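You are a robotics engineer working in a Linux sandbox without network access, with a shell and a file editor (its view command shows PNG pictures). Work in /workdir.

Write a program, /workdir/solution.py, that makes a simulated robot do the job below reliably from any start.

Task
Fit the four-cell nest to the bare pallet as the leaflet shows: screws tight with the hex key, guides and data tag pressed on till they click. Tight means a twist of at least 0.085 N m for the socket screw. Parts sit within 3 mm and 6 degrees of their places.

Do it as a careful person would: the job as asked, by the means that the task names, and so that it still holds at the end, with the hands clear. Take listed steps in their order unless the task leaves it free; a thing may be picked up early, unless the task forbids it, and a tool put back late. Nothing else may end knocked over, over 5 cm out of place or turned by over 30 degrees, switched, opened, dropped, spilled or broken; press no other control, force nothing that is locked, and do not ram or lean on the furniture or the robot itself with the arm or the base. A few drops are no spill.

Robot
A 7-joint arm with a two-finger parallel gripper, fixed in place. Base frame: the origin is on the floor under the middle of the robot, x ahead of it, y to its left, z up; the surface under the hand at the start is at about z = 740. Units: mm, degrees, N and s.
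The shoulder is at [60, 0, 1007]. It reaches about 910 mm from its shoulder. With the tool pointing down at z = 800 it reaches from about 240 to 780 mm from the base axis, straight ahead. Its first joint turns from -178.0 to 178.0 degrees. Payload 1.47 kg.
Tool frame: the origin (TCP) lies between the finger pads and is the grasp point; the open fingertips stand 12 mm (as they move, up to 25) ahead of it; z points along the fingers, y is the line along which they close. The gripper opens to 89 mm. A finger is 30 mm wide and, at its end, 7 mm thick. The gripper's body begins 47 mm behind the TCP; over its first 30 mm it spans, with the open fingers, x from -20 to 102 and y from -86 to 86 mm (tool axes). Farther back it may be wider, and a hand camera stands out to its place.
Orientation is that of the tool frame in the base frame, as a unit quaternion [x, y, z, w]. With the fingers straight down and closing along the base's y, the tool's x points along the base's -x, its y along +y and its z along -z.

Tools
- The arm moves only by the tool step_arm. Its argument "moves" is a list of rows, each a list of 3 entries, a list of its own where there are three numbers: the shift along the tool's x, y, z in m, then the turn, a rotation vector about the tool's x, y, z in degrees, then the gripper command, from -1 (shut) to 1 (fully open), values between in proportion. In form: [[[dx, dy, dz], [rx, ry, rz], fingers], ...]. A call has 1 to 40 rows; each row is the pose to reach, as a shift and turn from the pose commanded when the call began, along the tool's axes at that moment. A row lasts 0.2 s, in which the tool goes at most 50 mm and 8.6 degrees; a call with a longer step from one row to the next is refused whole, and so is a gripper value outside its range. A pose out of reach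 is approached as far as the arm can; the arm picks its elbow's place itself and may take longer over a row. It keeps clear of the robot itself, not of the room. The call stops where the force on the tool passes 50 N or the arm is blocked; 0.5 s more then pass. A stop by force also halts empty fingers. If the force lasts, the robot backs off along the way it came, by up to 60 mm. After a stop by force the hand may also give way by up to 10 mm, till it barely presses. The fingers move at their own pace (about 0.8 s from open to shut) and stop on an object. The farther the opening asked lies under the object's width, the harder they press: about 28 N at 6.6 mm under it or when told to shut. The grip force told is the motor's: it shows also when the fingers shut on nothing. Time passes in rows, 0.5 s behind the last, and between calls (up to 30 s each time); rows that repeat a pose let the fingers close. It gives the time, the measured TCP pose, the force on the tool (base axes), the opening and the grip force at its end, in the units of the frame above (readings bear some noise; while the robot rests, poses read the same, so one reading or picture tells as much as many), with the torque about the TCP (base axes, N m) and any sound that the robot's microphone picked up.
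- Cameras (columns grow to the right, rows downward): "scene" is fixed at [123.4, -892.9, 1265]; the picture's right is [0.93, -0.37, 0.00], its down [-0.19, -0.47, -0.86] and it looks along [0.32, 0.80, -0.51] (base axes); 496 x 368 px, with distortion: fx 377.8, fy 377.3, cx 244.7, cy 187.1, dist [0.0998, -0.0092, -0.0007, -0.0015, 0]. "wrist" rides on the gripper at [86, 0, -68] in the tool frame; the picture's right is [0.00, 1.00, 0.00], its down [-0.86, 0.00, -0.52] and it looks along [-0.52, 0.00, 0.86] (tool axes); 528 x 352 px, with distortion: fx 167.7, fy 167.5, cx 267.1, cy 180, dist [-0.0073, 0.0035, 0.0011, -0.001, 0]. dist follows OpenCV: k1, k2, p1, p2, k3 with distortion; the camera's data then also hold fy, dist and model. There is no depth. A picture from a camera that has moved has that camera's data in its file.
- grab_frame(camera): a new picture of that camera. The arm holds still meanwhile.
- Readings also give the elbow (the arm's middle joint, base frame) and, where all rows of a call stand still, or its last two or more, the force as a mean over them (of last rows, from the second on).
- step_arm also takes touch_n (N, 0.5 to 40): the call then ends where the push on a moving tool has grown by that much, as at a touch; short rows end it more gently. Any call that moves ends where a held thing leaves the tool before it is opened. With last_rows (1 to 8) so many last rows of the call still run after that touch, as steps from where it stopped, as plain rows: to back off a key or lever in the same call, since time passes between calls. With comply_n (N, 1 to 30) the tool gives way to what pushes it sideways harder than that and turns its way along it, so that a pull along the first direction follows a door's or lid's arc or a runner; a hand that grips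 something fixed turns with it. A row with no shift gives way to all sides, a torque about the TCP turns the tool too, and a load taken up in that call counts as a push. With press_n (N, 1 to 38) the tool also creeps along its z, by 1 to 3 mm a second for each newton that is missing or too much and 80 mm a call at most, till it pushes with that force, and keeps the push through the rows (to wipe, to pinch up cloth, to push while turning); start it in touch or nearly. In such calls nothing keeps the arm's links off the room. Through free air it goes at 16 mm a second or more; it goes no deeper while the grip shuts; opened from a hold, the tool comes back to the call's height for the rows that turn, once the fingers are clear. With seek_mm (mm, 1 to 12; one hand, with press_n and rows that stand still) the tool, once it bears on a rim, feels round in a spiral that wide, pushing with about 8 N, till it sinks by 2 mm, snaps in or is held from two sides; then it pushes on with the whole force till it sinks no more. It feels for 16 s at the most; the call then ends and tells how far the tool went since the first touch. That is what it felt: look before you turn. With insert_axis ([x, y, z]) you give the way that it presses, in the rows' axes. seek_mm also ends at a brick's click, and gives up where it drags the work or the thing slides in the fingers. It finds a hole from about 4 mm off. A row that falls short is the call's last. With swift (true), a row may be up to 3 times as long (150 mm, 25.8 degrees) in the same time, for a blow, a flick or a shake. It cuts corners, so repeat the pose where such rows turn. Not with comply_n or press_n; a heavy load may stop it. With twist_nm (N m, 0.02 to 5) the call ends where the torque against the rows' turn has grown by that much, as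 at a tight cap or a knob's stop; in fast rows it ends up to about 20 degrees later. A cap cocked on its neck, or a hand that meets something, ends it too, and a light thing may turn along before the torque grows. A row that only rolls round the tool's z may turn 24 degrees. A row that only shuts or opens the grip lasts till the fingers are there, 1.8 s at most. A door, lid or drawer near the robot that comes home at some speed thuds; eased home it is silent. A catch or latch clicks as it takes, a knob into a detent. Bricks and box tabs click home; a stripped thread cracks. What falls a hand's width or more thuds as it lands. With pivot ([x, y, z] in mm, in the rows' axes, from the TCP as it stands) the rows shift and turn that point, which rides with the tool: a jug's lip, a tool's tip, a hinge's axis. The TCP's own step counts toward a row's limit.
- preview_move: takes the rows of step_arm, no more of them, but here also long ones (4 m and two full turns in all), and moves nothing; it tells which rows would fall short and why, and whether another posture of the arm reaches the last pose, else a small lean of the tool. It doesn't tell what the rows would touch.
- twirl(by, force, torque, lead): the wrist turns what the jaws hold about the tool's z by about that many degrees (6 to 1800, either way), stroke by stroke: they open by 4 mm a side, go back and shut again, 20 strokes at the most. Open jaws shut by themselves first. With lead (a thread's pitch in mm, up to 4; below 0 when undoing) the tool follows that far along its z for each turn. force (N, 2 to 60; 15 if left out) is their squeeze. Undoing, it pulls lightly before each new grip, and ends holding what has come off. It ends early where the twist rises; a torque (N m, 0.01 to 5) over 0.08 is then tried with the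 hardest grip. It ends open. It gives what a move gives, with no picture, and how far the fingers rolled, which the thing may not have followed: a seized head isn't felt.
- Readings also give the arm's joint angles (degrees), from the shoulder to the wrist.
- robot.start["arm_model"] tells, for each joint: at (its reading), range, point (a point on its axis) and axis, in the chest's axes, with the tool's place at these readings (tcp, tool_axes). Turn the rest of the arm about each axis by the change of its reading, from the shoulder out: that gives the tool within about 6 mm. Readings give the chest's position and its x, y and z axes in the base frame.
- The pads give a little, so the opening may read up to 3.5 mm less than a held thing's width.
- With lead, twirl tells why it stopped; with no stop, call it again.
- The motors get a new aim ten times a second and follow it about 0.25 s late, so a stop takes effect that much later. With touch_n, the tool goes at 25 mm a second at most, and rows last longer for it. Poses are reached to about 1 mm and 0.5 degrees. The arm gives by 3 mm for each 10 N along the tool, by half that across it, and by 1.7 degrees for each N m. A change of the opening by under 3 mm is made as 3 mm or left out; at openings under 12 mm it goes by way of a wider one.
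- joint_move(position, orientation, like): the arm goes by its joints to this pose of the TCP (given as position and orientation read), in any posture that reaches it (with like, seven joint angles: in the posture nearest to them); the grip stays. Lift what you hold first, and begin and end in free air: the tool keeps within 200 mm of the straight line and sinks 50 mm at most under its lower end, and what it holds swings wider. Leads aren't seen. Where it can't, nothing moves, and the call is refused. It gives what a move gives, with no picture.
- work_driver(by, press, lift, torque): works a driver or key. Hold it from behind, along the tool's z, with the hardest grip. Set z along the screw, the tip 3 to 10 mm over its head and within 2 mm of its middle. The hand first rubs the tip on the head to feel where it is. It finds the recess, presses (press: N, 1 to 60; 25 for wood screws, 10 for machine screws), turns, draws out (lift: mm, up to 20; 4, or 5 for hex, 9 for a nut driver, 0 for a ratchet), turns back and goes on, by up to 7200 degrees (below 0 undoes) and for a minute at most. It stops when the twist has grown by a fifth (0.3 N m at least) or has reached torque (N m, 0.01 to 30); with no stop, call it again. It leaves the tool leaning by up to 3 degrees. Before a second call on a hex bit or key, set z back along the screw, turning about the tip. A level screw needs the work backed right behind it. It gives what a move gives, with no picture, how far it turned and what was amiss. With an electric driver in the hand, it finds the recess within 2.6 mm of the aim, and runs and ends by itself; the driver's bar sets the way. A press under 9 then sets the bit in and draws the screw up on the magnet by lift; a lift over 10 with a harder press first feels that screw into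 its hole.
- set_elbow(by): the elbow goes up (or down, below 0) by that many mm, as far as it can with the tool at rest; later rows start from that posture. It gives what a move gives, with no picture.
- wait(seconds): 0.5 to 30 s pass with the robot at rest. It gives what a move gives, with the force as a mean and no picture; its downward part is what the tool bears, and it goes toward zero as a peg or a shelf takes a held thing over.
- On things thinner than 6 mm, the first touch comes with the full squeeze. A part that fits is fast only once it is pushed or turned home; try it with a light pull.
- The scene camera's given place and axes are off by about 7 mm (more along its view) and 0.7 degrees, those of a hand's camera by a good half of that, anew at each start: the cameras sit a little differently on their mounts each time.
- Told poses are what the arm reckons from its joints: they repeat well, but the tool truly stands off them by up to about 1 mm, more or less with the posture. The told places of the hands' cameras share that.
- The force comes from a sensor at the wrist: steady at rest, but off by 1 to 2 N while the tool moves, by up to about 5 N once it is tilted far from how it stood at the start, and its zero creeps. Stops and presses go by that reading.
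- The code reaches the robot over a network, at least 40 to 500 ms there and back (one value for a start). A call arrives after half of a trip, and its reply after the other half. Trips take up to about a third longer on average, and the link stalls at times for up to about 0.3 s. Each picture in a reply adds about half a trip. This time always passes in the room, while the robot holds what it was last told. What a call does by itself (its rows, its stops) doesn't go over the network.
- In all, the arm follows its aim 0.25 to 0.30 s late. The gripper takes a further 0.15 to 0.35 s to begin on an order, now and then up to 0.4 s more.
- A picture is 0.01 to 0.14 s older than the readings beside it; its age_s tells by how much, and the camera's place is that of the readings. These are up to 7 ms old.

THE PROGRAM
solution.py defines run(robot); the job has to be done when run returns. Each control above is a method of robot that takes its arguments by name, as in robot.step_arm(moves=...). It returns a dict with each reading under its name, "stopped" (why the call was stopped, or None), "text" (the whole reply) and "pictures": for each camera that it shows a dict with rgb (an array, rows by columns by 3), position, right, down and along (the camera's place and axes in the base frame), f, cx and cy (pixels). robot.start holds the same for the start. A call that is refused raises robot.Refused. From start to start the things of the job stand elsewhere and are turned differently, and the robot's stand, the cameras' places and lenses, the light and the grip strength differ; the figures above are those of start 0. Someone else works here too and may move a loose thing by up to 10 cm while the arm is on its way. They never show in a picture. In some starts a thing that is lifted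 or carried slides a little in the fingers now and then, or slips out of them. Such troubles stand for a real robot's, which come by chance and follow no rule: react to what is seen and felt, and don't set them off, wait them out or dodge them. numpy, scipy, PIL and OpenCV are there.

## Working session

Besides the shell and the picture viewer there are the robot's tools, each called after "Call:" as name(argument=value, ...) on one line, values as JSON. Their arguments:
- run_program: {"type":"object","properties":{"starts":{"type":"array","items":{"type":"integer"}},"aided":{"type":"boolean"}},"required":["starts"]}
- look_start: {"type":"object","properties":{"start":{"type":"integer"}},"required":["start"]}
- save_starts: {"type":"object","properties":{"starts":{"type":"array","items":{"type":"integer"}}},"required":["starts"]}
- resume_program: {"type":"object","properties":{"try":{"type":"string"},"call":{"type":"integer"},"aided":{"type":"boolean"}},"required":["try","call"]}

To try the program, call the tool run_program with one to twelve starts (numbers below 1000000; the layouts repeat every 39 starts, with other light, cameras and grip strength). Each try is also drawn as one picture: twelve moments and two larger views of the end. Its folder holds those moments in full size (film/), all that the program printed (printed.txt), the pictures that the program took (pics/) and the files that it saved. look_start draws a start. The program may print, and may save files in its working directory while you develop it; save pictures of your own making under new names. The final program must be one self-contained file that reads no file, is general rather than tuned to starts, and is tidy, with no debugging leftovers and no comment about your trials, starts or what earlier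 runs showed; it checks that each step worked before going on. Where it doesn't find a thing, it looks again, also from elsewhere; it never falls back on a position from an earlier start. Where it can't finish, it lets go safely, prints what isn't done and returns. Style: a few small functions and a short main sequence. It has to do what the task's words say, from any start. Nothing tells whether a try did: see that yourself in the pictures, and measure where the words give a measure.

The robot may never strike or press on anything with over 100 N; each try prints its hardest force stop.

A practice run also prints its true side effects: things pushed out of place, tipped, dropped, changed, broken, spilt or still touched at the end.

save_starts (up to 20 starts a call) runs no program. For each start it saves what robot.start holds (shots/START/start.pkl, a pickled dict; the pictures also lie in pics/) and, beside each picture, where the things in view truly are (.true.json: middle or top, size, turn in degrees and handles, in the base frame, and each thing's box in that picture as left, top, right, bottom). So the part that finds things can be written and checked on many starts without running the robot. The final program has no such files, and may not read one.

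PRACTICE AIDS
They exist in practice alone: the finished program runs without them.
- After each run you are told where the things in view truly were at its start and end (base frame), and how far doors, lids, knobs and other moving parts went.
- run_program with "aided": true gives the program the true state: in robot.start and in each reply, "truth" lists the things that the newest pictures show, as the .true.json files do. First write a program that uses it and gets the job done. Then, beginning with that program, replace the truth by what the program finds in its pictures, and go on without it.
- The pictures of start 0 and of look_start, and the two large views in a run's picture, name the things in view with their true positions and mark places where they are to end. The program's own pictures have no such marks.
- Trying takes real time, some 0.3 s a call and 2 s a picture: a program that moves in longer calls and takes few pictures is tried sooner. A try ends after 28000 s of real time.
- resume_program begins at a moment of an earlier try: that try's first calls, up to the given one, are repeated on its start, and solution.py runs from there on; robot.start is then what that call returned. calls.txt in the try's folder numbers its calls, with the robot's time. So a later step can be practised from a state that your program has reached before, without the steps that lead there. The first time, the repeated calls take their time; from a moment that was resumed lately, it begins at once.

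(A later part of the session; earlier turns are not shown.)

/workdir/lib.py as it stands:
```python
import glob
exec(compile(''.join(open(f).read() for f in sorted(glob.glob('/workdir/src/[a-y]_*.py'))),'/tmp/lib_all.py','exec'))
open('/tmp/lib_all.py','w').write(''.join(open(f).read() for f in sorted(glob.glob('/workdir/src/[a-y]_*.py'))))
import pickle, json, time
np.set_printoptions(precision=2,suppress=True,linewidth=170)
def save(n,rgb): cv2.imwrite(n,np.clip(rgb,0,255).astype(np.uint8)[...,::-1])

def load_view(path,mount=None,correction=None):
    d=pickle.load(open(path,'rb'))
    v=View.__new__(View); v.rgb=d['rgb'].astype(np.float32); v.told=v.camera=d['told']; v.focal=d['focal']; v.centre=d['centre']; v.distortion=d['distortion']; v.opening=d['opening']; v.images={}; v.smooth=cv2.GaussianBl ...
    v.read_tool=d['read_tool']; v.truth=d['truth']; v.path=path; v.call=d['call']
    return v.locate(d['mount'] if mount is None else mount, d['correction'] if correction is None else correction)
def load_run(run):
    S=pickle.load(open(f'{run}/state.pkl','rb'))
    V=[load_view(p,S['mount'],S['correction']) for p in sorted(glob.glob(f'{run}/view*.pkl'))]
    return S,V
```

```bash
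cd /workdir && cat src/g_station.py src/i_stock.py
```

```text
# ---------------------------------------------------------------- the station: where it is, and looking at it

# Where the camera stands (x, y, z) and what it looks at (x, y), in the pallet's frame.
CALIBRATION_VIEWS = [((150, -110, 170), (150, -30)), ((60, 0, 150), (130, 0)),
                     ((150, 80, 150), (150, 10)), ((230, 0, 190), (140, 0))]
SURVEY_VIEWS = [((40, -200, 260), (30, -110)), ((250, -200, 230), (240, -120)), ((430, -160, 230), (410, -80)),
                ((400, 170, 230), (390, 90)), ((245, 120, 200), (245, 50)), ((0, 170, 240), (0, 90)),
                ((-380, 120, 270), (-380, 20)), ((-300, -200, 270), (-320, -110))]
NOOK_VIEWS = [((362, -110, 150), (364, -60)), ((366, -20, 190), (364, -40)), ((245, -80, 170), (245, -40)),
              ((245, 20, 170), (245, 50)), ((460, 0, 190), (420, 10)), ((340, 120, 170), (350, 80))]
FURTHER_VIEWS = [((x, y, 200), (x, y + 30)) for x, y in
                 ((500, -200), (300, -220), (100, -220), (-100, -220), (-300, -220), (-500, -200), (-500, 0), (-500, 200),
                  (-300, 200), (-260, 0), (-120, 140), (0, -40), (120, 140), (300, 220), (500, 200), (540, 0))]


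class Station:
    """The fixed things on the bench."""

    def __init__(self, arm):
        self.arm = arm
        self.pallet = self.rack = self.leaflet = None
        x, y, _ = arm.model.shoulder
        self.robot_boxes = Boxes.of((x - 70, x + 70, y - 70, y + 70, 600, 1080))

    @property
    def bench_top(self):
        return self.pallet[2, 3] - PALLET_HEIGHT

    def supports(self):
        """Everything fixed that a part can lie on."""
        boxes = (PALLET_BODY + Boxes.of((-1000, 1500, -260, 800, -100, -PALLET_HEIGHT))).at(self.pallet)
        return boxes if self.rack is None else boxes + RACK_BODY.at(self.rack)

    def surroundings(self):
        """Everything else that is fixed, and the room that is not the robot's."""
        beyond = Boxes.of((-900, -680, -400, 800, -30, 800), (600, 1500, -260, 800, -30, 110), (-900, 900, 560, 800, -30, 800))
        if self.leaflet is None:
            leaflet = Boxes.of((-330, 330, 0, 100, 0, 330)).at(self.pallet @ pose((0, 135, -30)) @ turn(-X * 25))
        else:
            leaflet = LEAFLET_BOXES.at(self.leaflet)
        return self.robot_boxes + (PALLET_PINS + beyond).at(self.pallet) + leaflet

    def ground(self, x0, x1, y0, y1):
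        """A map of points on the bench and on what is fixed to it, between limits in the pallet's frame."""
        x, y = np.meshgrid(np.arange(x0, x1, CELL), np.arange(y0, y1, CELL))
        points = apply(self.pallet, np.stack([x, y, 0 * x], -1))
        points[..., 2] = np.maximum(self.supports().top(points), self.bench_top)
        return points

    def view_from(self, eyes, eye_costs, target, obstacles):
        """Bring the camera to the best of the eyes that the arm can get to, and take a picture of the target."""
        arm = self.arm
        turns = list(itertools.product(range(0, 360, 20), (0, -20, -38)))
        tools = np.tile([tool_axes(side, tilt) for side, tilt in turns], (len(eyes), 1, 1))
        cost = (eye_costs[:, None] + np.abs(turns)[:, 1] / 60).ravel()
        eyes = np.repeat(eyes, len(turns), 0)
        tools[:, :3, 3] = eyes - tools[:, :3, :3] @ arm.mount[:3, 3]
        sight = np.einsum('ni,nij->nj', unit(target - eyes), (tools @ arm.mount)[:, :3, :3])
        off_centre = angle_between(sight, unit(Z - 0.3 * Y))
        usable = (off_centre < 30) & (sight[:, 1] < 0.08) & np.isfinite(cost)
        usable[usable] = arm.body().at(tools[usable]).gap(obstacles) > 18
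        tools, cost = tools[usable], (cost + off_centre / 15)[usable]
        if len(tools):
            q, strain = arm.model.solve(tools)
            cost += np.where(arm.clearance(q, obstacles) > 15, strain, np.inf) + np.abs(q - arm.joints).max(1) / 200
        for i in [i for i in np.argsort(cost) if np.isfinite(cost[i])][:3]:
            try:
                arm.travel(tools[i], obstacles, q[i])
                return arm.look()
            except Dropped:
                raise
            except Trouble as trouble:
                print('another viewpoint is needed:', trouble)
        raise Trouble('there is no viewpoint')

    def view_near(self, eye, target, obstacles):
        pulls = np.array([0, 50, 110, 180, -50])
        inwards = unit((self.arm.model.shoulder - eye) * [1, 1, 0])
        return self.view_from(eye + pulls[:, None] * inwards, np.abs(pulls) / 40, target, obstacles)

    def views_from(self, viewpoints, obstacles):
        """Pictures from those of the viewpoints, given in the pallet's frame, that the arm can get to."""
        views = []
        for eye, target in viewpoints:
            try:
                views.append(self.view_near(apply(self.pallet, eye), apply(self.pallet, (*target, -20)), obstacles))
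            except Trouble as trouble:
                print('a viewpoint is left out:', trouble)
        return views

    def close_views(self, target, obstacles, blockers, count=2):
        """Pictures of the target from near by and from different sides."""
        ways = np.array([apply(turn(Z * side) @ turn(Y * slant), Z) for side in range(0, 360, 30) for slant in (15, 32, 48)])
        ranges = np.repeat([140, 175, 220, 280], len(ways))
        ways = np.tile(ways, (4, 1))
        eyes = target + ways * ranges[:, None]
        around = target + 8 * np.array([X, -X, Y, -Y]) + 4 * Z
        cost = ranges / 60 + np.array([4 * np.mean(blockers.ray_hits(eye, around) < 0.93) for eye in eyes])
        cost += np.abs(angle_between(ways, Z) - 32) / 30
        views = []
        for _ in range(count):
            views.append(self.view_from(eyes, cost, target, obstacles))
            cost = cost + np.maximum(0, 55 - angle_between(ways, unit(views[-1].eye - target))) / 8
        return views

    def search_pallet(self):
        """Find the pallet's pattern of holes, looking round the bench as far as needed."""
        view, level = self.arm.look(), BENCH_TOP + PALLET_HEIGHT
        unknown = self.robot_boxes + Boxes.of((-2000, 2000, -2000, 2000, 0, BENCH_TOP + 200))
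        for reach, bearing in itertools.product((520, 380), (0, 45, -45, 22, -22, 75, -75)):
            self.pallet = find_pattern(dark_spots(view, level), PALLET_DOTS, level, spare=1)
            if self.pallet is not None:
                return
            target = apply(turn(Z * bearing), (reach, 0, level))
            view = self.view_near(apply(turn(Z * bearing), (reach + 40, 0, level + 350)), target, unknown)
        raise Trouble('the pallet is not to be seen')

    def search_rack(self, views):
        for view in views:
            spots = dark_spots(view, self.bench_top + RACK_DOTS[0, 2])
            spots = spots[np.abs(apply(inverse(self.pallet), spots)[:, :2] / [225, 125]).max(1) > 1]
            self.rack = find_pattern(spots, RACK_DOTS, self.bench_top, spare=0, tolerance=2.5)
            if self.rack is not None:
                return
        raise Trouble('the rack is not to be seen')

    def search_leaflet(self, views):
        ground = self.ground(-420, 420, 130, 420)
        ground[..., 2] = self.bench_top
        self.leaflet = find_leaflet(views, ground)
        if self.leaflet is None:
            raise Trouble('the leaflet is not to be seen')

    def feel_pallet(self):
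        """Measure the height of the pallet's top with the fingertips."""
        arm = self.arm
        spot = self.pallet @ pose((140, -70, fingertip(0))) @ tool_axes(90)
        arm.opening = 0
        arm.travel(raised(spot, 90), self.supports() + self.surroundings())
        arm.grip(0)
        arm.move(raised(spot, 12))
        touched = not arm.move(raised(spot, -8), stride=1.5, touch=2.0)
        height = arm.tool[2, 3] - fingertip(0)
        arm.opening = FULL_OPENING
        arm.move(raised(spot, 90))
        if not touched or abs(height - self.pallet[2, 3]) > 6:
            raise Trouble('the top of the pallet is not where it was seen')
        self.pallet[2, 3] = height

    def calibrate(self, views):
        """Fit the camera's error and the poses of pallet and rack to the holes seen in the views."""
        arm = self.arm
        mounts = np.array([inverse(view.read_tool) @ view.told for view in views])
        arm.mount = pose(np.median(mounts[:, :3, 3], 0), Rotation.from_matrix(mounts[:, :3, :3]).mean().as_matrix())
        for reach in (25.0, 0.0):
            patterns = [(self.pallet, PALLET_DOTS)] + ([] if self.rack is None else [(self.rack, RACK_DOTS)])
            seen = [(view, i, *measure_dots(view, aligned(view, frame, dots, reach), dots))
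                    for view in views for i, (frame, dots) in enumerate(patterns)]

            def placed(x):
                frames = [nudged(frame, np.r_[x[6 + 3 * i:8 + 3 * i], 0, 0, 0, x[8 + 3 * i]])
                          for i, (frame, _) in enumerate(patterns)]
                return arm.correction @ nudged(np.eye(4), x[:6]), frames

            def misfit(x):
                correction, frames = placed(x)
                errors = [(view.project(apply(frames[i], points), view.told @ correction) - pixels).ravel()
                          for view, i, points, pixels in seen]
                return np.concatenate(errors + [0.01 * x])

            fit = least_squares(misfit, np.zeros(12), loss='soft_l1', f_scale=0.3, x_scale='jac')
            arm.correction, frames = placed(fit.x)
            self.pallet, self.rack = frames[0], frames[1] if self.rack is not None else None
            for view in views:
                view.locate(arm.mount, arm.correction)
        if sum(len(points) for *_, points, _ in seen) < 14 or np.median(np.abs(fit.fun)) > 0.5:
            raise Trouble('the camera could not be calibrated')


# ---------------------------------------------------------------- keeping track of the parts

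COUNTS = {RAIL: 2, KEY: 1, GUIDE: 2, TAG: 1, PEG: 1, POST: 4, SCREW: 4}
WHOLE_BENCH = (-620, 620, -260, 380)


class Stock(Station):
    """The station with the parts that lie about and those that are fitted."""

    def __init__(self, arm):
        super().__init__(arm)
        self.loose, self.fitted = [], []

    def supports(self):
        return sum((part.boxes() for part in self.fitted if part.kind is RAIL), super().supports())

    def scene(self, without=None):
        parts = [part for part in self.loose + self.fitted if part is not without]
        boxes = [part.boxes() for part in parts if part.kind is not RAIL or part in self.loose]
        if self.missing(KEY) and (self.arm.load is None or self.arm.load.kind is not KEY):
            boxes.append(KEY.boxes.at(self.rack @ KEY_STAND).grown(3))
        return Scene(self.supports(), sum(boxes, self.surroundings()))

    def obstacles(self, without=None):
        scene = self.scene(without)
        return scene.supports + scene.others

    def blockers(self, without=None):
        """What can hide a part from the camera."""
        boxes = [part.boxes().grown(0.5) for part in self.loose + self.fitted if part is not without]
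        return sum(boxes, super().supports() + PALLET_PINS.at(self.pallet) + LEAFLET_BOXES.at(self.leaflet))

    def set_up(self):
        """Find the fixed things, calibrate the camera on them, and find the parts."""
        self.search_pallet()
        self.feel_pallet()
        unknown = self.supports() + self.surroundings() + Boxes.of((230, 600, -200, 200, -30, 85)).at(self.pallet)
        views = self.views_from(CALIBRATION_VIEWS, unknown)
        self.calibrate(views)
        views += self.views_from(SURVEY_VIEWS, unknown)
        self.search_rack(views)
        self.calibrate(views)
        self.search_leaflet(views)
        self.search(views, WHOLE_BENCH)

    def missing(self, kind):
        return COUNTS[kind] - sum(part.kind is kind for part in self.loose + self.fitted)

    def find(self, kind, count, views, limits):
        blockers = self.blockers()
        if not views:
            return []
        if kind is RAIL:
            return find_rails(count, views, self.bench_top + np.array([0, 30, 42]), blockers)
        if kind is KEY:
            key = self.fit_near(Part(KEY, self.rack @ KEY_STAND), views)
            if key.match > 0.45:
                return [key]
        return find_coloured(kind, count, views, self.ground(*limits), self.supports(), blockers)

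    def search(self, views, limits):
        for kind in COUNTS:
            if self.missing(kind) > 0:
                self.loose += self.find(kind, self.missing(kind), views, limits)

    def limits_round(self, place, reach):
        x, y, _ = apply(inverse(self.pallet), place)
        return x - reach, x + reach, y - reach, y + reach

    def fit_near(self, part, views):
        """The part as the views show it close to its pose. The key can lean and spin in a hole."""
        blockers = self.blockers(part)
        views = best_views(views, part.kind, part.pose, blockers)
        if part.kind is RAIL:
            return fit_rail(part.pose, views, blockers)
        if part.is_standing_key():
            in_hole = yielding(turns=(X, Y, Z), lever=-34 * part.pose[:3, 2])
            fits = [fit_outline(KEY, part.pose @ turn(Z * spin), views, blockers, in_hole) for spin in range(-75, 76, 25)]
            return max(fits, key=lambda key: key.match - np.linalg.norm(rotation_between(key.pose, part.pose)) / 200)
        return fit_outline(part.kind, part.pose, views, blockers, RESTING, (4, 3, 2, 1.5))

    def measure(self, part, views):
        """Bring the part's pose up to date; returns False where it is no longer there."""
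        blockers = self.blockers(part)
        if part.kind is RAIL or part.is_standing_key():
            found = [self.fit_near(part, views)]
        else:
            ground = self.ground(*self.limits_round(part.place, part.kind.size / 2 + 20))
            found = [settle(part.kind, [part.pose], views, self.supports(), blockers)]
            found[0].match -= 0.03
            found += find_coloured(part.kind, 1, views, ground, self.supports(), blockers)
        best = max(found, key=lambda other: other.match)
        if best.match > 0.45:
            part.pose, part.match = best.pose, best.match
        return best.match > 0.45

    def look_round(self, place, blockers):
        """Look closely at a place, and bring what is known of the parts there up to date."""
        views = self.close_views(place, self.obstacles(), blockers)
        for part in sorted(self.loose, key=lambda part: distance(part.place, place)):
            in_view = all(view.shows(part.place[None], self.blockers(part))[0] for view in views)
            away = distance(part.place, place)
            if away < 1 or in_view and away < 100 + part.kind.size / 2:
                if not self.measure(part, views) and (away < 1 or part.kind is not KEY):
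                    self.loose.remove(part)
        self.search(views, self.limits_round(place, 220))

    def inspect(self, part):
        """The part as it lies now; where it has gone, the nearest of its kind is looked at."""
        for _ in range(3):
            self.look_round(part.place, self.blockers(part))
            if part in self.loose:
                return part
            place, others = part.place, [other for other in self.loose if other.kind is part.kind]
            part = min(others, key=lambda other: distance(other.place, place), default=None)
            if part is None or distance(part.place, place) > 150:
                self.look_for_missing(place)
                break
        raise Trouble('it is no longer where it was seen')

    def look_for_missing(self, first_place, kind=None):
        """Look round a place; for a kind, go on over the whole bench till a part of it is found."""
        wanted = list(COUNTS) if kind is None else [kind]
        before = sum(map(self.missing, wanted))
        x, y, _ = apply(inverse(self.pallet), first_place)
        near = [((x + dx, y + dy, 230), (x + dx / 2, y + dy / 2)) for dx, dy in ((-80, -80), (80, -80), (0, 60))]
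        rounds = [near] if kind is None else [near, NOOK_VIEWS, SURVEY_VIEWS, FURTHER_VIEWS]
        for viewpoints in rounds:
            if sum(map(self.missing, wanted)) == before > 0:
                self.search(self.views_from(viewpoints, self.obstacles()), WHOLE_BENCH)
```

```bash
cd /workdir && cat src/h_planning.py; cat dev_hooks.py dev_trace.py exp_full.py exp_cap.py; cat ed.py off.py
```

```text
# ---------------------------------------------------------------- planning grasps

LEANS = np.arange(-180, 180, 7.5)
APPROACH = 45.0


class Holds:
    """The ways to pinch a part across one width: tool poses in its frame, by lean and by place on the pads."""

    def __init__(self, width, axes, middle, patch, across, depths, least=0.4, extra=0.0, firm=True):
        self.width, self.firm = width, firm
        spots = [(s * x, 0, fingertip(width) - depth) for x in across for s in (-1, 1)[x == 0:] for depth in depths]
        self.poses = np.array([[pose(middle) @ axes @ tool_axes(0, lean) @ pose(np.negative(spot)) for spot in spots]
                               for lean in LEANS])
        contact = apply(pose(middle) @ axes, [(x, 0, z) for x in np.linspace(-1, 1, 9) * patch[0]
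                                              for z in np.linspace(-1, 1, 9) * patch[1]])
        on_pad = np.einsum('aoij,nj->aoni', inverse(self.poses)[..., :3, :], np.c_[contact, np.ones(len(contact))])
        depth = fingertip(width) - on_pad[..., 2]
        inset = np.minimum(PAD_HALF_WIDTH - np.abs(on_pad[..., 0]), np.minimum(depth, 36 - depth))
        cover = np.clip(inset / 2.5, 0, 1).mean(-1)
        cover /= cover.max()
        self.costs = np.where(cover >= least, extra + 2.5 * (1 - cover) + np.abs(spots)[:, 0] / 40, np.inf)


ACROSS, LENGTHWISE, ENDWISE, REVERSED = np.eye(4), turn(Z * 90), turn(X * 90), turn(Z * 180)
HOLDS = {
    RAIL: [Holds(28, ACROSS, (x, 0, 0), (20, 11), (0,), (2, 7, 12), 0.5, abs(x) / 25) for x in (0, -25, 25, -50, 50)],
    GUIDE: [Holds(18, ACROSS, (0, 0, -2), (22, 18), (0, 12), (-6, 0, 6, 12), 0.3),
            Holds(64, LENGTHWISE, (0, 0, -2), (9, 18), (0, 6, 11, 16), (-4, 0, 3, 6, 9, 13), 0.25),
            Holds(40, ENDWISE, (0, 0, 0), (22, 5), (0, 12), (2, 6, 12), 0.3, 0.5)],
    TAG: [Holds(32, ACROSS, (0, 0, 0), (0, 7), (0, 6, 9, 11), (3, 4.5, 6, 10, 14)),
          Holds(16, ENDWISE, (0, 0, 0), (10, 10), (0,), (3, 8, 13), 0.3, 0.5)],
    PEG: [Holds(20, ACROSS, (0, 0, 4), (0, 11), (0, 5, 8, 11), (0, 3, 5, 8, 12))],
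    POST: [Holds(16, ACROSS, (0, 0, 3), (0, 8), (0, 5, 8, 10, 12), (0, 3, 4.5, 6, 9, 12))],
    SCREW: [Holds(10, ACROSS, (0, 0, 14), (0, 3), (0, 7, 10, 11, 12, 13), (1.4, 2, 2.6, 3.2, 3.8, 4.4, 6)),
            Holds(10, ACROSS, (0, 0, 2), (0, 4), (0, 7, 11, 13), (1, 1.6, 2.2, 2.8, 3.4), extra=1.5, firm=False),
            Holds(34, ENDWISE, (0, 0, 0), (0, 0), (0, 7, 10, 12, 13), (1, 1.6, 2.2, 2.8, 3.4), extra=1.5, firm=False)],
    KEY: [Holds(18, axes, (0, 0, 43), (20, 6), (0,), (4, 8, 14)) for axes in (ACROSS, ACROSS @ REVERSED)]
         + [Holds(72, axes, (0, 0, 43), (6, 6), (0, 6, 10), (3, 5, 8, 12), 0.4, 0.5)
            for axes in (LENGTHWISE, LENGTHWISE @ REVERSED)]}


@dataclass
class Plan:
    """A move of a part with one grasp."""
    cost: float
    width: float
    opening: float
    start: np.ndarray       # poses of the part
    goal: np.ndarray
    hold: np.ndarray        # the tool's pose in the part's frame
    joints: tuple           # postures at the start and the goal
    firm: bool              # whether the hold is good enough for fitting


@dataclass
class Scene:
    """What a plan has to keep clear of."""
    supports: Boxes
    others: Boxes

    def penalty(self, hand, tools):
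        """Zero where the hand has room at the tool poses and above them; infinite where it has none."""
        cost = np.full(len(tools), np.inf)
        free = hand.at(tools).gap(self.supports.grown([1.3, 1.3, 0]), 1.0) > 0.3
        if free.any():
            way = np.array([raised(tools[free], height) for height in (0, 12, 26, APPROACH)])
            gap = np.minimum(hand.at(way).gap(self.others, 6.0).min(0),
                             hand.at(raised(tools[free], 6)).gap(self.supports, 6.0))
            cost[free] = np.where(gap > 1.2, ((6 - gap) / 3.5) ** 2, np.inf)
        return cost


def alike(kind, T, step=15):
    """The poses that are as good as T for the part. The key is to end turned as it began."""
    if not kind.is_round:
        return np.array([T] if kind is KEY else [T, T @ REVERSED])
    level = np.degrees(np.arctan2(-T[2, 0], T[2, 1])) if abs(T[2, 2]) < 0.99 else 0
    return np.array([T @ turn(Z * (level + spin)) for spin in range(0, 360, step)])


def postures(model, frames, holds, scene):
    """For each frame and lean: the arm's posture, and a cost that is infinite where there is none."""
    tools = frames[:, None] @ holds.poses[:, holds.costs.min(0).argmin()]
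    tilt = np.degrees(np.arctan2(-tools[..., 2, 0], -tools[..., 2, 2]))
    roll = np.abs(np.degrees(np.arcsin(tools[..., 2, 1].clip(-1, 1))))
    usable = (tilt > -72) & (tilt < 54) & (roll < 28)
    joints, cost = np.zeros((*tilt.shape, 7)), np.full(tilt.shape, np.inf)
    if usable.any():
        joints[usable], strain = model.solve(tools[usable])
        clear = model.wrist_boxes(joints[usable]).gap(scene.supports + scene.others) > 5
        cost[usable] = np.where(clear, strain, np.inf) + (tilt[usable] / 55) ** 2 + roll[usable] / 8
    return joints, cost


def plan_move(model, kind, starts, goals, scene, firm=True, limit=np.inf):
    """The best move from one of the starts to one of the goals, or None; both are (poses, costs)."""
    best = None
    (starts, start_costs), (goals, goal_costs) = starts, goals
    for holds in [holds for holds in HOLDS[kind] if holds.firm or not firm]:
        pick_joints, pick_cost = postures(model, starts, holds, scene)
        if not np.isfinite(pick_cost).any():
            continue
        put_joints, put_cost = postures(model, goals, holds, scene)
        pick_cost, put_cost = (pick_cost.T + start_costs).T, (put_cost.T + goal_costs).T
        bounds = holds.costs + (pick_cost.min(0) + put_cost.min(0))[:, None]
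        openings = [min(holds.width + extra, FULL_OPENING) for extra in (15, 7)]
        hands = [hand_boxes(holds.width, opening) for opening in openings]
        for lean, spot in zip(*np.unravel_index(np.argsort(bounds, None), bounds.shape)):
            if bounds[lean, spot] >= limit:
                break
            hold = holds.poses[lean, spot]
            i, k = np.flatnonzero(np.isfinite(pick_cost[:, lean])), np.flatnonzero(np.isfinite(put_cost[:, lean]))
            picks = scene.penalty(hands[1], starts[i] @ hold) + 0.7
            if not np.isfinite(picks).any():
                continue
            picks = np.array([scene.penalty(hands[0], starts[i] @ hold), picks])
            puts = scene.penalty(hands[1], goals[k] @ hold) + put_cost[k, lean]
            swing = np.abs(pick_joints[i, None, lean] - put_joints[k, lean]).max(-1) / 400
            total = holds.costs[lean, spot] + (picks.min(0) + pick_cost[i, lean])[:, None] + puts + swing
            a, b = np.unravel_index(total.argmin(), total.shape)
            if total[a, b] < limit:
                limit = total[a, b] - 0.25
                best = Plan(total[a, b], holds.width, openings[picks[:, a].argmin()], starts[i[a]], goals[k[b]], hold,
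                            (pick_joints[i[a], lean], put_joints[k[b], lean]), holds.firm)
    return best


# ---------------------------------------------------------------- planning pushes

PUSH_LENGTHS = np.arange(0, 73, 6.0)


@dataclass
class Push:
    """A push with a fingertip, which brings a part out of a nook."""
    cost: float
    opening: float
    start: np.ndarray       # tool poses
    end: np.ndarray
    joints: np.ndarray
    on_shank: bool          # the fingertip draws a screw along by the underside of its head


def push_worth(model, part, way, scene):
    """For each length of a push: how much room it wins for the part; -inf once the part meets something."""
    floor = apply(part.pose, part.kind.points)[:, 2].min()
    walls = (scene.supports + scene.others).above(floor + 1.5)
    shifts = np.array([pose(length * way) for length in PUSH_LENGTHS])
    places = part.place + shifts[:, :3, 3]
    column = sum((part.boxes().at(pose(Z * height)) for height in range(10, 100, 10)), part.boxes())
    room = column.at(shifts).gap(walls, 28.0) - np.maximum(0, distance(places, model.shoulder) - 700) / 2
    gaps = part.boxes().at(shifts).gap(walls)
    free = (gaps > min(gaps[0], 0.5) - 1) & np.isfinite(scene.supports.top(places + 30 * way))
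    worth = room - room[0] + np.minimum(PUSH_LENGTHS, 36) / 10 - PUSH_LENGTHS / 30
    return np.where(np.logical_and.accumulate(free) & (PUSH_LENGTHS > 10), worth, -np.inf)


def push_starts(part, way, opening, turns, on_shank):
    """Tool poses with a fingertip behind the part or on a screw's shank, and how badly they bear on it."""
    points = apply(part.pose, part.kind.points) - part.place
    fingers = np.array(list(itertools.product(np.linspace(-1, 1, 7) * PAD_HALF_WIDTH,
                                              np.outer((-1, 1), (opening / 2, opening / 2 + 7)).ravel(),
                                              fingertip(opening) - np.arange(0, 20, 2.5))))
    aside = np.cross(Z, way)
    stands_on_head = part.kind is SCREW and part.pose[2, 2] < -0.85
    height = points[:, 2].max() - 7 if stands_on_head else points[:, 2].min() + 1.2
    poses, costs = [], []
    for T in turns:
        tip = apply(T, fingers)
        lowest = tip[:, 2].min()
        across, front = tip[tip[:, 2] < lowest + 5] @ aside, (tip[tip[:, 2] < lowest + 9] @ way).max()
        if on_shank:
            spot = apply(part.pose, (0, 0, 6)) + 3 * Z - front * way
        else:
            spot = part.place + height * Z + ((points @ way).min() - front - 2.5) * way
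        for offset in np.linspace(across.min() + 1, across.max() - 1, 5):
            poses.append(pose(spot - offset * aside - lowest * Z) @ T)
            costs.append(8 / (2 + min(offset - across.min(), across.max() - offset)))
    return np.array(poses), np.array(costs)


def plan_push(model, part, yaw, scene):
    """The push that gives the part most room, or None. Edges near by are taken to run along yaw."""
    sides = yaw + np.arange(0, 360, 22.5)
    ways = [(turn(Z * side)[:3, 0], False) for side in sides]
    if part.kind is SCREW and abs(part.pose[2, 2]) < 0.5:
        ways.append((unit(part.pose[:3, 2] * [1, 1, 0]), True))
    worths = [push_worth(model, part, way, scene) + np.random.uniform(-1, 1) for way, _ in ways]
    best, obstacles = Push(np.inf, 0, None, None, None, False), scene.supports + scene.others
    for k in sorted(range(len(ways)), key=lambda k: -worths[k].max()):
        way, on_shank = ways[k]
        for opening, rolls in ((0, (0,)), (50, (-16, 16))):
            if 3 - worths[k].max() + opening / 50 >= best.cost:
                break
            turns = [tool_axes(side, tilt) @ turn(X * roll) for side in sides for tilt in (0, -25, 25, -40, -55) for roll in rolls]
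            hand = hand_boxes(opening)
            tools, costs = push_starts(part, way, opening, turns, on_shank)
            costs += scene.penalty(hand, tools) + opening / 50 + angle_between(tools[:, :3, 2], -Z) / 25
            tools, costs = tools[np.isfinite(costs)], costs[np.isfinite(costs)]
            if len(tools):
                paths = np.array([pose((length + 3) * way) for length in PUSH_LENGTHS]) @ tools[:, None]
                free = hand.at(paths.reshape(-1, 4, 4)).gap(obstacles.grown([1, 1, 0]), 1.0).reshape(paths.shape[:2]) > 0
                worth = np.where(np.logical_and.accumulate(free, 1), worths[k], -np.inf)
                ends = paths[np.arange(len(paths)), worth.argmax(1)]
                joints, strain = model.solve(raised(tools, APPROACH))
                costs += strain + model.solve(tools, joints)[1] + model.solve(ends, joints)[1] - worth.max(1)
                costs[model.wrist_boxes(joints).gap(obstacles, 80.0) < 10] = np.inf
                i = costs.argmin()
                if costs[i] < best.cost:
                    best = Push(costs[i], opening, tools[i], ends[i], joints[i], on_shank)
    return best if np.isfinite(best.cost) else None


# ================= DEV HOOKS
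import pickle, time as _time, builtins as _b, sys as _sys
np.set_printoptions(precision=2,suppress=True,linewidth=220)
_LOG=open('log.txt','w'); DEV={'views':0,'truth':{},'t':0.0,'calls':0}
class Watchdog(BaseException): pass
def print(*a): DEV['tries']=DEV.get('tries',0)+(a[0]=='trying again:'); _b.print(f"[{DEV['calls']} {DEV['t']:.0f}s]",*a,file=_LOG,flush=True)
_STD=('time_s','position','orientation','wrist_force','moment','width','grasp_force','joint angles','elbow','chest position','chest axes',"joints allow a turn about the tool's z of",'mean force','stops so far')
class Spy:
    def __init__(s,robot): s.r=robot; s.start=robot.start; s.Refused=robot.Refused; s.note(robot.start)
    def note(s,r):
        if 'time_s' in r: DEV['t']=r['time_s']
        if r.get('truth'):
            DEV['last_truth']=r['truth']
            for t in r['truth']:
                if t['name'] in('leaflet','hex key','bare pallet'):
                    o=DEV.get('T'+t['name']); DEV['T'+t['name']]=t
                    if o and t['name']!='hex key' and distance(o['centre'],t['centre'])>1.1 or o and t['name']=='hex key' and t['centre'][2]<798 and (distance(o['centre'],t['centre'])>2.5 or abs(o['yaw']-t['yaw'])>4): print('    MOVED',t['name'],o['centre'],o['yaw'],'->',t['centre'],t['yaw'],t['tilt'])
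            for t in r['truth']: DEV['truth'][(t['name'],tuple(t['centre']))]=t
    def __getattr__(s,n):
        f=getattr(s.r,n)
        def g(**k):
            r=f(**k); s.note(r); DEV['calls']+=1
            if DEV['t']>DEV.get('limit',1900) or DEV.get('tries',0)>DEV.get('maxtries',10): print('WATCHDOG'); raise Watchdog
            if n not in('grab_frame',):
                extra=[x.split('; the commanded')[0].replace('the force on the tool changed by as much as was asked','touch') for x in r['text'].split('\n') if x.split(':')[0] not in _STD and x!='every row is in reach']
                extra=[x for x in extra if not x.endswith(': touch')]
                if extra or DEV.get('verbose'): print('    ',n,{a:b for a,b in k.items() if a in('touch_n','press_n','seek_mm','by','torque')},r.get('position'),'F',r.get('wrist_force'),'w',r.get('width'),extra)
            return r
        return g
_look=Arm.look
def _dev_look(self):
    v=_look(self); v.index=DEV['views']; DEV['views']+=1
    pickle.dump(dict(rgb=v.rgb.astype(np.uint8),told=v.told,focal=v.focal,centre=v.centre,distortion=v.distortion,opening=v.opening,mount=self.mount,correction=self.correction,read_tool=self.tool,truth=DEV.get('last_truth'),call=DEV['calls'],joints=self.joints),open(f'view{v.index:03d}.pkl','wb'))
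    return v
Arm.look=_dev_look
KINDS={k.name:k for k in COUNTS}
def dump_state(st,robot,name):
    arm=st.arm; P=lambda L:[(p.kind.name,p.pose,p.match) for p in L]
    pickle.dump(dict(pallet=st.pallet,rack=st.rack,leaflet=st.leaflet,mount=arm.mount,correction=arm.correction,first=0,loose=P(st.loose),fitted=P(st.fitted),calls=DEV['calls'],opening=arm.opening,truth=list(DEV['truth'].values()),start={k:v for k,v in robot.start.items() if k!='pictures'}),open(name,'wb'))
def restore(robot,path,cls):
    S=pickle.load(open(path,'rb')); now=robot.start
    pic=dict(rgb=np.zeros((4,4,3)),right=X,down=Y,along=Z,position=X,f=1,cx=1,cy=1)
    robot.start={**S['start'],**{k:v for k,v in now.items() if k!='pictures'},'pictures':{'wrist':pic},'arm_model':S['start']['arm_model']}
    arm=Arm(robot); arm.mount=S['mount']; arm.correction=S['correction']; arm.opening=S['opening']; st=cls(arm)
    st.pallet,st.rack,st.leaflet=S['pallet'],S['rack'],S['leaflet']
    st.loose=[Part(KINDS[n],T,m) for n,T,m in S['loose']]; st.fitted=[Part(KINDS[n],T,m) for n,T,m in S['fitted']]
    DEV['calls']=S['calls']
    return st
TNAME={'rail':'nest rail','screw':'socket screw'}
def vs_truth(kind,T,tag='',tool=None):
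    TT=[t for t in DEV.get('last_truth',[]) if t['name']==TNAME.get(kind.name,kind.name)]
    if not TT: return
    t=min(TT,key=lambda t:distance(t['centre'],T[:3,3]))
    print('   ',tag,kind.name,'true-est',t['centre']-T[:3,3],'tilt',t['tilt'],round(angle_between(T[:3,2],Z),1),'yaw',t['yaw'],round(heading(T[:3,0]),1),'' if tool is None else ('in tool',((t['centre']-T[:3,3])@tool[:3,:3]).round(1)))

def uv(st,p): return apply(inverse(st.pallet),p).round()
def tl(T): return round(np.degrees(np.arctan2(-T[2,0],-T[2,2])))
def wrap(cls,name,before=None,after=None):
    f=getattr(cls,name)
    def g(self,*a,**k):
        if before: before(self,*a,**k)
        r=f(self,*a,**k)
        if after: after(self,r,*a,**k)
        return r
    setattr(cls,name,g)
def _snap(s,r,slot):
    dump_state(s,s.arm.robot,f"state{DEV['calls']}.pkl"); vs_truth(slot.kind,slot.pose,'DONE')
wrap(Job,'fit',lambda s,slot:print('=== FIT',slot.kind.name,uv(s,slot.pose[:3,3])),_snap)
wrap(Job,'set_up',None,lambda s,r:(dump_state(s,s.arm.robot,'state.pkl'),print('set up',[(p.kind.name[-5:],uv(s,p.place).tolist(),round(p.match,2)) for p in s.loose],'MISSING',{k.name:s.missing(k) for k in COUNTS if s.missing(k)})))
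wrap(Job,'take',lambda s,p,pl:print('take',p.kind.name,uv(s,p.place),'m%.2f'%p.match,'cost %.1f'%pl.cost,'w',pl.width,pl.opening,'tilts',tl(pl.start@pl.hold),tl(pl.goal@pl.hold),'to',uv(s,pl.goal[:3,3]),'view',DEV['views']),lambda s,r,p,pl:print('   width',s.arm.width))
wrap(Job,'shove',lambda s,p,pu:print('SHOVE',p.kind.name,uv(s,p.place),uv(s,pu.end[:3,3])-uv(s,pu.start[:3,3]),pu.on_shank,pu.opening,tl(pu.start)))
wrap(Job,'clear_away',lambda s,p:print('CLEAR',p.kind.name,uv(s,p.place)))
wrap(Job,'look_for_missing',lambda s,*a:print('LOOK FOR',{k.name:s.missing(k) for k in COUNTS if s.missing(k)},'view',DEV['views']),lambda s,r,*a:print('   still missing',{k.name:s.missing(k) for k in COUNTS if s.missing(k)}))
wrap(Job,'fit_near',None,lambda s,r,p,V,*a:print('    near',V[0].index,(r.place-p.place).round(1),'m%.2f'%r.match))
wrap(Job,'feel_down',None,lambda s,r,*a:print('    felt',r if r is None else round(r,1)))
wrap(Arm,'press',lambda s,*a,**k:DEV.update(p0=s.tool[:3,3].copy()),lambda s,r,*a,**k:print('    pressed',a,k,(s.tool[:3,3]-DEV['p0']).round(1),s.force))
def _hold(st):
    arm=st.arm; DEV['load0']=arm.load.pose.copy()
    if arm.load.kind is KEY: return
    v=arm.look(); T=v.tool@arm.load.pose; vs_truth(arm.load.kind,T,'hold',v.tool)
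    v.hand=v.hand.grown(-1.5)
    f=fit_rail(T,[v],st.blockers()) if arm.load.kind is RAIL else fit_outline(arm.load.kind,T,[v],st.blockers(),FREE*20,(3,2,1.5))
    print('    inhand fit',v.index,((f.place-T[:3,3])@v.tool[:3,:3]).round(1),rotation_between(T,f.pose).round(1),round(f.match,2),'tilt',tl(v.tool))
    pickle.dump(dict(kind=arm.load.kind.name,load=arm.load.pose,pick=st.taken_by.start@st.taken_by.hold),open(f'hold{v.index:03d}.pkl','wb'))
def _held(st,r):
    arm=st.arm
    if arm.load.kind is KEY: print('    key tip in tool',apply(arm.load.pose,KEY_TIP).round(1)); vs_truth(KEY,arm.tool@arm.load.pose,'hold',arm.tool)
wrap(Job,'check_hold',_hold,_held)
wrap(Job,'find_way_in',None,lambda s,r:print('    way in',r))
wrap(Job,'put_back',lambda s:s.arm.load is not None and print('PUT BACK'))
_run=run
def run(robot):
    try: _run(Spy(robot))
    except Watchdog: pass

def run(robot):
    robot=Spy(robot); DEV['limit']=1500
    job=restore(robot,'/workdir/runs/023_start4/state230.pkl',Job); arm=job.arm
    job.take_key()
    screw=[p for p in job.fitted if p.kind is SCREW][0]
    head=apply(screw.pose,(0,0,17))
    def tool_at(tip,yaw): return pose(tip)@turn(Z*yaw)@pose((0,0,52))@inverse(arm.load.pose)
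    (joints,),_=arm.model.solve(tool_at(head+20*Z,0)); yaw=joints[6]+160; joints[6]=-160
    job.hover(tool_at(head,yaw),joints,22); job.check_hold()
    tip=lambda:(apply(arm.tool@arm.load.pose,KEY_TIP)-head).round(1)
    print('free',tip(),arm.force,arm.joints)
    for press in (3,):
      for y in (0,-0.7,0.7,-1.4,1.4):
        for x in (-1.4,-0.7,0,0.7,1.4):
            c=head+[x,y,3]
            arm.move(tool_at(c,yaw)); a=tip()
            arm.rub([tool_at(c,yaw-s) for s in np.r_[0,0,0,np.linspace(8,80,10)]],press)
            print('cmd',x,y,'hover',a,'end',tip(),arm.force)
            arm.rise(8,stride=5)
    job.check_hold()
    for press in (3,):
      for side in range(0,360,60):
        c=head+apply(turn(Z*side),(1.5,0,3))
        arm.move(tool_at(c,yaw)) if side==0 else arm.swing(joints,tool_at(c,yaw))
        k=np.r_[0,0,0,np.linspace(0,1,38)[1:]]
        arm.rub([tool_at(c+apply(turn(Z*1300*np.sqrt(s)),(2.2*np.sqrt(s),0,0)),yaw-307*s) for s in k],press)
        print('spiral',side,'end',tip(),arm.force,arm.joints[6])
        arm.rise(9,stride=5)
      job.check_hold()
def sub(path,old,new):
    path='/workdir/src/'+path if not path.startswith('/') else path
    s=open(path).read(); assert s.count(old)==1,(path,old[:60],s.count(old)); open(path,'w').write(s.replace(old,new))
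def between(path,a,b,new):
    """replace from the start of a up to the start of b"""
    path='/workdir/src/'+path if not path.startswith('/') else path
    s=open(path).read(); assert s.count(a)==1,(a,s.count(a)); i=s.index(a); j=s.index(b,i+1) if b else len(s); open(path,'w').write(s[:i]+new+s[j:])
# offline job from a saved state
from vw import *
KINDS={k.name:k for k in COUNTS}
def offline(run,state,view=None):
    S=pickle.load(open(f'runs/{run}/{state}.pkl','rb'))
    arm=Arm.__new__(Arm); arm.model=Kinematics(S['start']); arm.mount=S['mount']; arm.correction=S['correction']; arm.load=None; arm.opening=arm.width=S['opening']
    if view is not None:
        d=pickle.load(open(f'runs/{run}/view{view:03d}.pkl','rb')); arm.joints=d['joints']; arm.tool=arm.aim=d['read_tool']; arm.width=d['opening']
    st=Job(arm); st.pallet,st.rack,st.leaflet=S['pallet'],S['rack'],S['leaflet']
    st.loose=[Part(KINDS[n],T,m) for n,T,m in S['loose']]; st.fitted=[Part(KINDS[n],T,m) for n,T,m in S['fitted']]
    return st
def uv(st,p): return apply(inverse(st.pallet),p).round()
def tl(T): return round(np.degrees(np.arctan2(-T[2,0],-T[2,2])))
def view(run,i): return load_view(f'runs/{run}/view{i:03d}.pkl')
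```

```bash
cd /workdir && ls runs | tail -8 && cat runs/024_start4/log.txt | cut -c1-200 | head -70; cat vw.py ov.py
```

```text
021_start0
022_start0
023_start2
023_start3
023_start4
023_start5
024_start4
025_start4
[234 410s]     near 0 [-0.3 -0.4 -0. ] m0.79
[234 410s] take hex key [390.  30.  26.] m0.79 cost 0.0 w 18 33 tilts -1 0 to [390.  30.  26.] view 2
[238 417s]     near 2 [ 0.2 -0.1  0. ] m0.81
[240 421s]     felt None
[242 423s]    width 18.0
[245 428s]     key tip in tool [-1.7  0.  99.3]
[245 428s]     hold hex key true-est [-1.08 -1.02  1.12] tilt 1 1.2 yaw -151.0 -151.2 ('in tool', array([ 1.4, -0.4, -1.1]))
[245 428s] free [ 1.   0.9 20.6] [ 0.8 -1.4 -0.2] [  46.1   26.2    3.3   89.2   -1.6   64.6 -159.1]
[247 432s] cmd -1.4 0 hover [-0.8  0.   4. ] end [-1.5  0.3 -0.9] [ 0.6 -1.1  3.1]
[250 440s] cmd -0.7 0 hover [-1.2 -0.5  1.4] end [-0.6  0.2 -1.1] [ 0.4 -1.2  3.3]
[253 447s] cmd 0 0 hover [-0.1  0.2  1.3] end [ 0.9 -0.8 -2.3] [ 1.9 -1.2  2.9]
[256 454s] cmd 0.7 0 hover [0.1 0.6 2.1] end [-0.4  0.1 -1.5] [ 0.5 -0.9  3. ]
[259 461s] cmd 1.4 0 hover [ 1.4 -0.1  1.5] end [ 1.  -0.6 -2.7] [-0.7 -2.6  1.8]
[262 468s] cmd -1.4 -0.7 hover [-0.6  0.6  1.9] end [ 1.  -0.8 -2.9] [ 2.6 -2.2  2.7]
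[265 475s] cmd -0.7 -0.7 hover [-2.3  0.3  1.8] end [-2.2  0.2 -2. ] [ 0.6 -1.5  3.1]
[268 482s] cmd 0 -0.7 hover [-0.4 -0.7  1.7] end [-0.7 -1.2 -2.1] [ 0.7 -1.7  3. ]
[271 489s] cmd 0.7 -0.7 hover [ 1.8 -0.5  1.6] end [ 1.  -1.1 -5.2] [ 0.5 -1.3  0.2]
[274 496s] cmd 1.4 -0.7 hover [ 2.3 -0.3  3.7] end [ 0.9 -0.8 -3.3] [-0.7 -2.6  3.8]
[277 504s] cmd -1.4 0.7 hover [0.1 1.8 1.8] end [ 0.1  1.6 -2.6] [ 0.4 -1.1  2.5]
[280 510s] cmd -0.7 0.7 hover [-1.4  1.1  2.1] end [-0.9  1.1 -2.6] [ 0.8 -1.2  3.6]
[283 518s] cmd 0 0.7 hover [-0.9  0.4  1.7] end [-0.1  0.3 -2.8] [ 0.2 -1.4  3.2]
[286 525s] cmd 0.7 0.7 hover [-0.   0.9  1.7] end [ 1.  -0.9 -5.4] [ 0.7 -3.3  3. ]
[289 532s] cmd 1.4 0.7 hover [1.5 1.5 1.1] end [ 1.2  0.3 -3.2] [ 0.7 -4.2  2.8]
[292 539s] cmd -1.4 -1.4 hover [-1.9  0.8  1.7] end [-1.1  1.2 -3.1] [ 0.5 -1.4  3.4]
[295 546s] cmd -0.7 -1.4 hover [-0.5 -2.3  2.2] end [-1.2 -1.6 -3.3] [ 0.6 -1.4  3.2]
[298 553s] cmd 0 -1.4 hover [-0.2 -1.4  1.9] end [ 0.2 -2.1 -3.3] [-0.2 -1.7  3.6]
[301 560s] cmd 0.7 -1.4 hover [ 1.1 -1.6  1.9] end [ 0.7 -0.8 -4.5] [ 1.5 -1.2  3.2]
[304 568s] cmd 1.4 -1.4 hover [ 1.8 -1.4  2.3] end [ 0.9 -0.9 -4.3] [-0.1  0.   2.2]
[307 575s] cmd -1.4 1.4 hover [-0.8  0.2  1.3] end [-0.9  0.7 -3.6] [ 0.  -1.1  2.8]
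[310 582s] cmd -0.7 1.4 hover [-0.3  0.7  2.2] end [ 0.8 -0.3 -4.4] [ 2.2 -3.5  2.7]
[313 589s] cmd 0 1.4 hover [-1.   2.3  2.3] end [-1.   3.  -3.7] [ 0.7 -1.   2.7]
[316 596s] cmd 0.7 1.4 hover [0.2 1.3 1.3] end [ 1.1 -0.6 -7.1] [ 1.1 -5.1  3.4]
[319 603s] cmd 1.4 1.4 hover [0.1 3.6 1.9] end [ 1.2  3.2 -3.8] [ 0.8 -1.5  3.5]
[321 604s]     key tip in tool [-1.1  0.  99. ]
[321 604s]     hold hex key true-est [-0.82  0.64  0.36] tilt 1 0.9 yaw 129.0 128.9 ('in tool', array([ 1. , -0.2, -0.3]))
[323 616s] spiral 0 end [ 0.2  0.9 -7.7] [0.8 1.1 3. ] 143.6
[326 633s] spiral 60 end [-0.1  0.4 -8.3] [ 2.1 -1.7  3.1] 133.2
[329 649s] spiral 120 end [-0.2  1.4 -8.4] [ 2.6 -0.7  3.4] 133.8
[332 665s] spiral 180 end [-0.6  1.7 -8.6] [4.  2.1 2. ] 134.0
[335 681s] spiral 240 end [-0.5  1.8 -8.6] [2.5 3.8 1.9] 132.8
[338 698s] spiral 300 end [-0.9 -2.9 -5. ] [ 0.9 -1.6  3.2] 133.3
[340 699s]     key tip in tool [-0.7  0.  98.4]
[340 699s]     hold hex key true-est [-0.23 -0.69  1.03] tilt 0 0.2 yaw -98.0 -98.2 ('in tool', array([ 0.7,  0.1, -1. ]))
import sys
from lib import *
def sheet(ims,cols,name='v/a.png',scale=1):
    ims=[np.asarray(i,np.float32) for i in ims]
    while len(ims)%cols: ims.append(ims[0]*0)
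    M=np.vstack([np.hstack(ims[i:i+cols]) for i in range(0,len(ims),cols)])
    if scale!=1: M=cv2.resize(M,None,fx=scale,fy=scale,interpolation=cv2.INTER_CUBIC if scale>1 else cv2.INTER_AREA)
    save(name,M)
if __name__=='__main__':
    P=sorted(glob.glob(sys.argv[1]+'/view*.pkl'))
    idx=eval(sys.argv[2]) if len(sys.argv)>2 else range(len(P))
    ims=[]
    for i in idx:
        im=load_view(P[i]).rgb.copy(); cv2.putText(im,str(i%len(P)),(4,16),0,0.55,(255,0,0),2); ims.append(im)
    sheet(ims,int(sys.argv[3]) if len(sys.argv)>3 else 3,scale=float(sys.argv[4]) if len(sys.argv)>4 else 1)
from t2 import *
def overlay(v,part,ob,n=260,half=None,reach=2):
    half=half or part.kind.size*0.75+6
    c=v.project(part.place); s=max(distance(v.project(part.place+a),c) for a in(X,Y,Z)); h=half*s; k=n/(2*h)
    M=np.array([[k,0,n/2-k*c[0]],[0,k,n/2-k*c[1]]])
    im=cv2.warpAffine(v.rgb,M,(n,n),flags=cv2.INTER_CUBIC)
    pts,nr=outline(v,part.kind,part.pose,ob)
    if len(pts)>=12:
        _,off,cl,_=edges(v,part.kind,part.pose,ob,reach); px=v.project(pts)
        for p,nn,o,c_ in zip(px,nr,off,cl):
            cv2.circle(im,tuple(np.int32(M@[*p,1]+.5)),1,(255,0,0),-1)
            if c_>.3: cv2.circle(im,tuple(np.int32(M@[*(p+nn*o),1]+.5)),1,(255,255,255),-1)
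    cv2.putText(im,f'{part.match:.2f} {s:.1f}',(3,14),0,.45,(255,255,0),1)
    return im
def tpose(t): return pose(t['centre'])@turn(Z*t['yaw'])@turn(X*t['tilt'])
if __name__=='__main__':
    ims=[]
    S,V=load_run('runs/009_start0'); V=V[S['first']:]; st=station(S); ob=st.supports()
    for kind,i in((GUIDE,1),(POST,0),(TAG,0),(KEY,0)):
        t=[t for t in S['truth'] if t['name']==kind.name][i]; T=tpose(t)
        W=best_views(V,kind,T,ob,5); p=fit_outline(kind,T,W,ob,RESTING)
        ims+=[overlay(v,p,ob) for v in W]
    sheet(ims,5)
```

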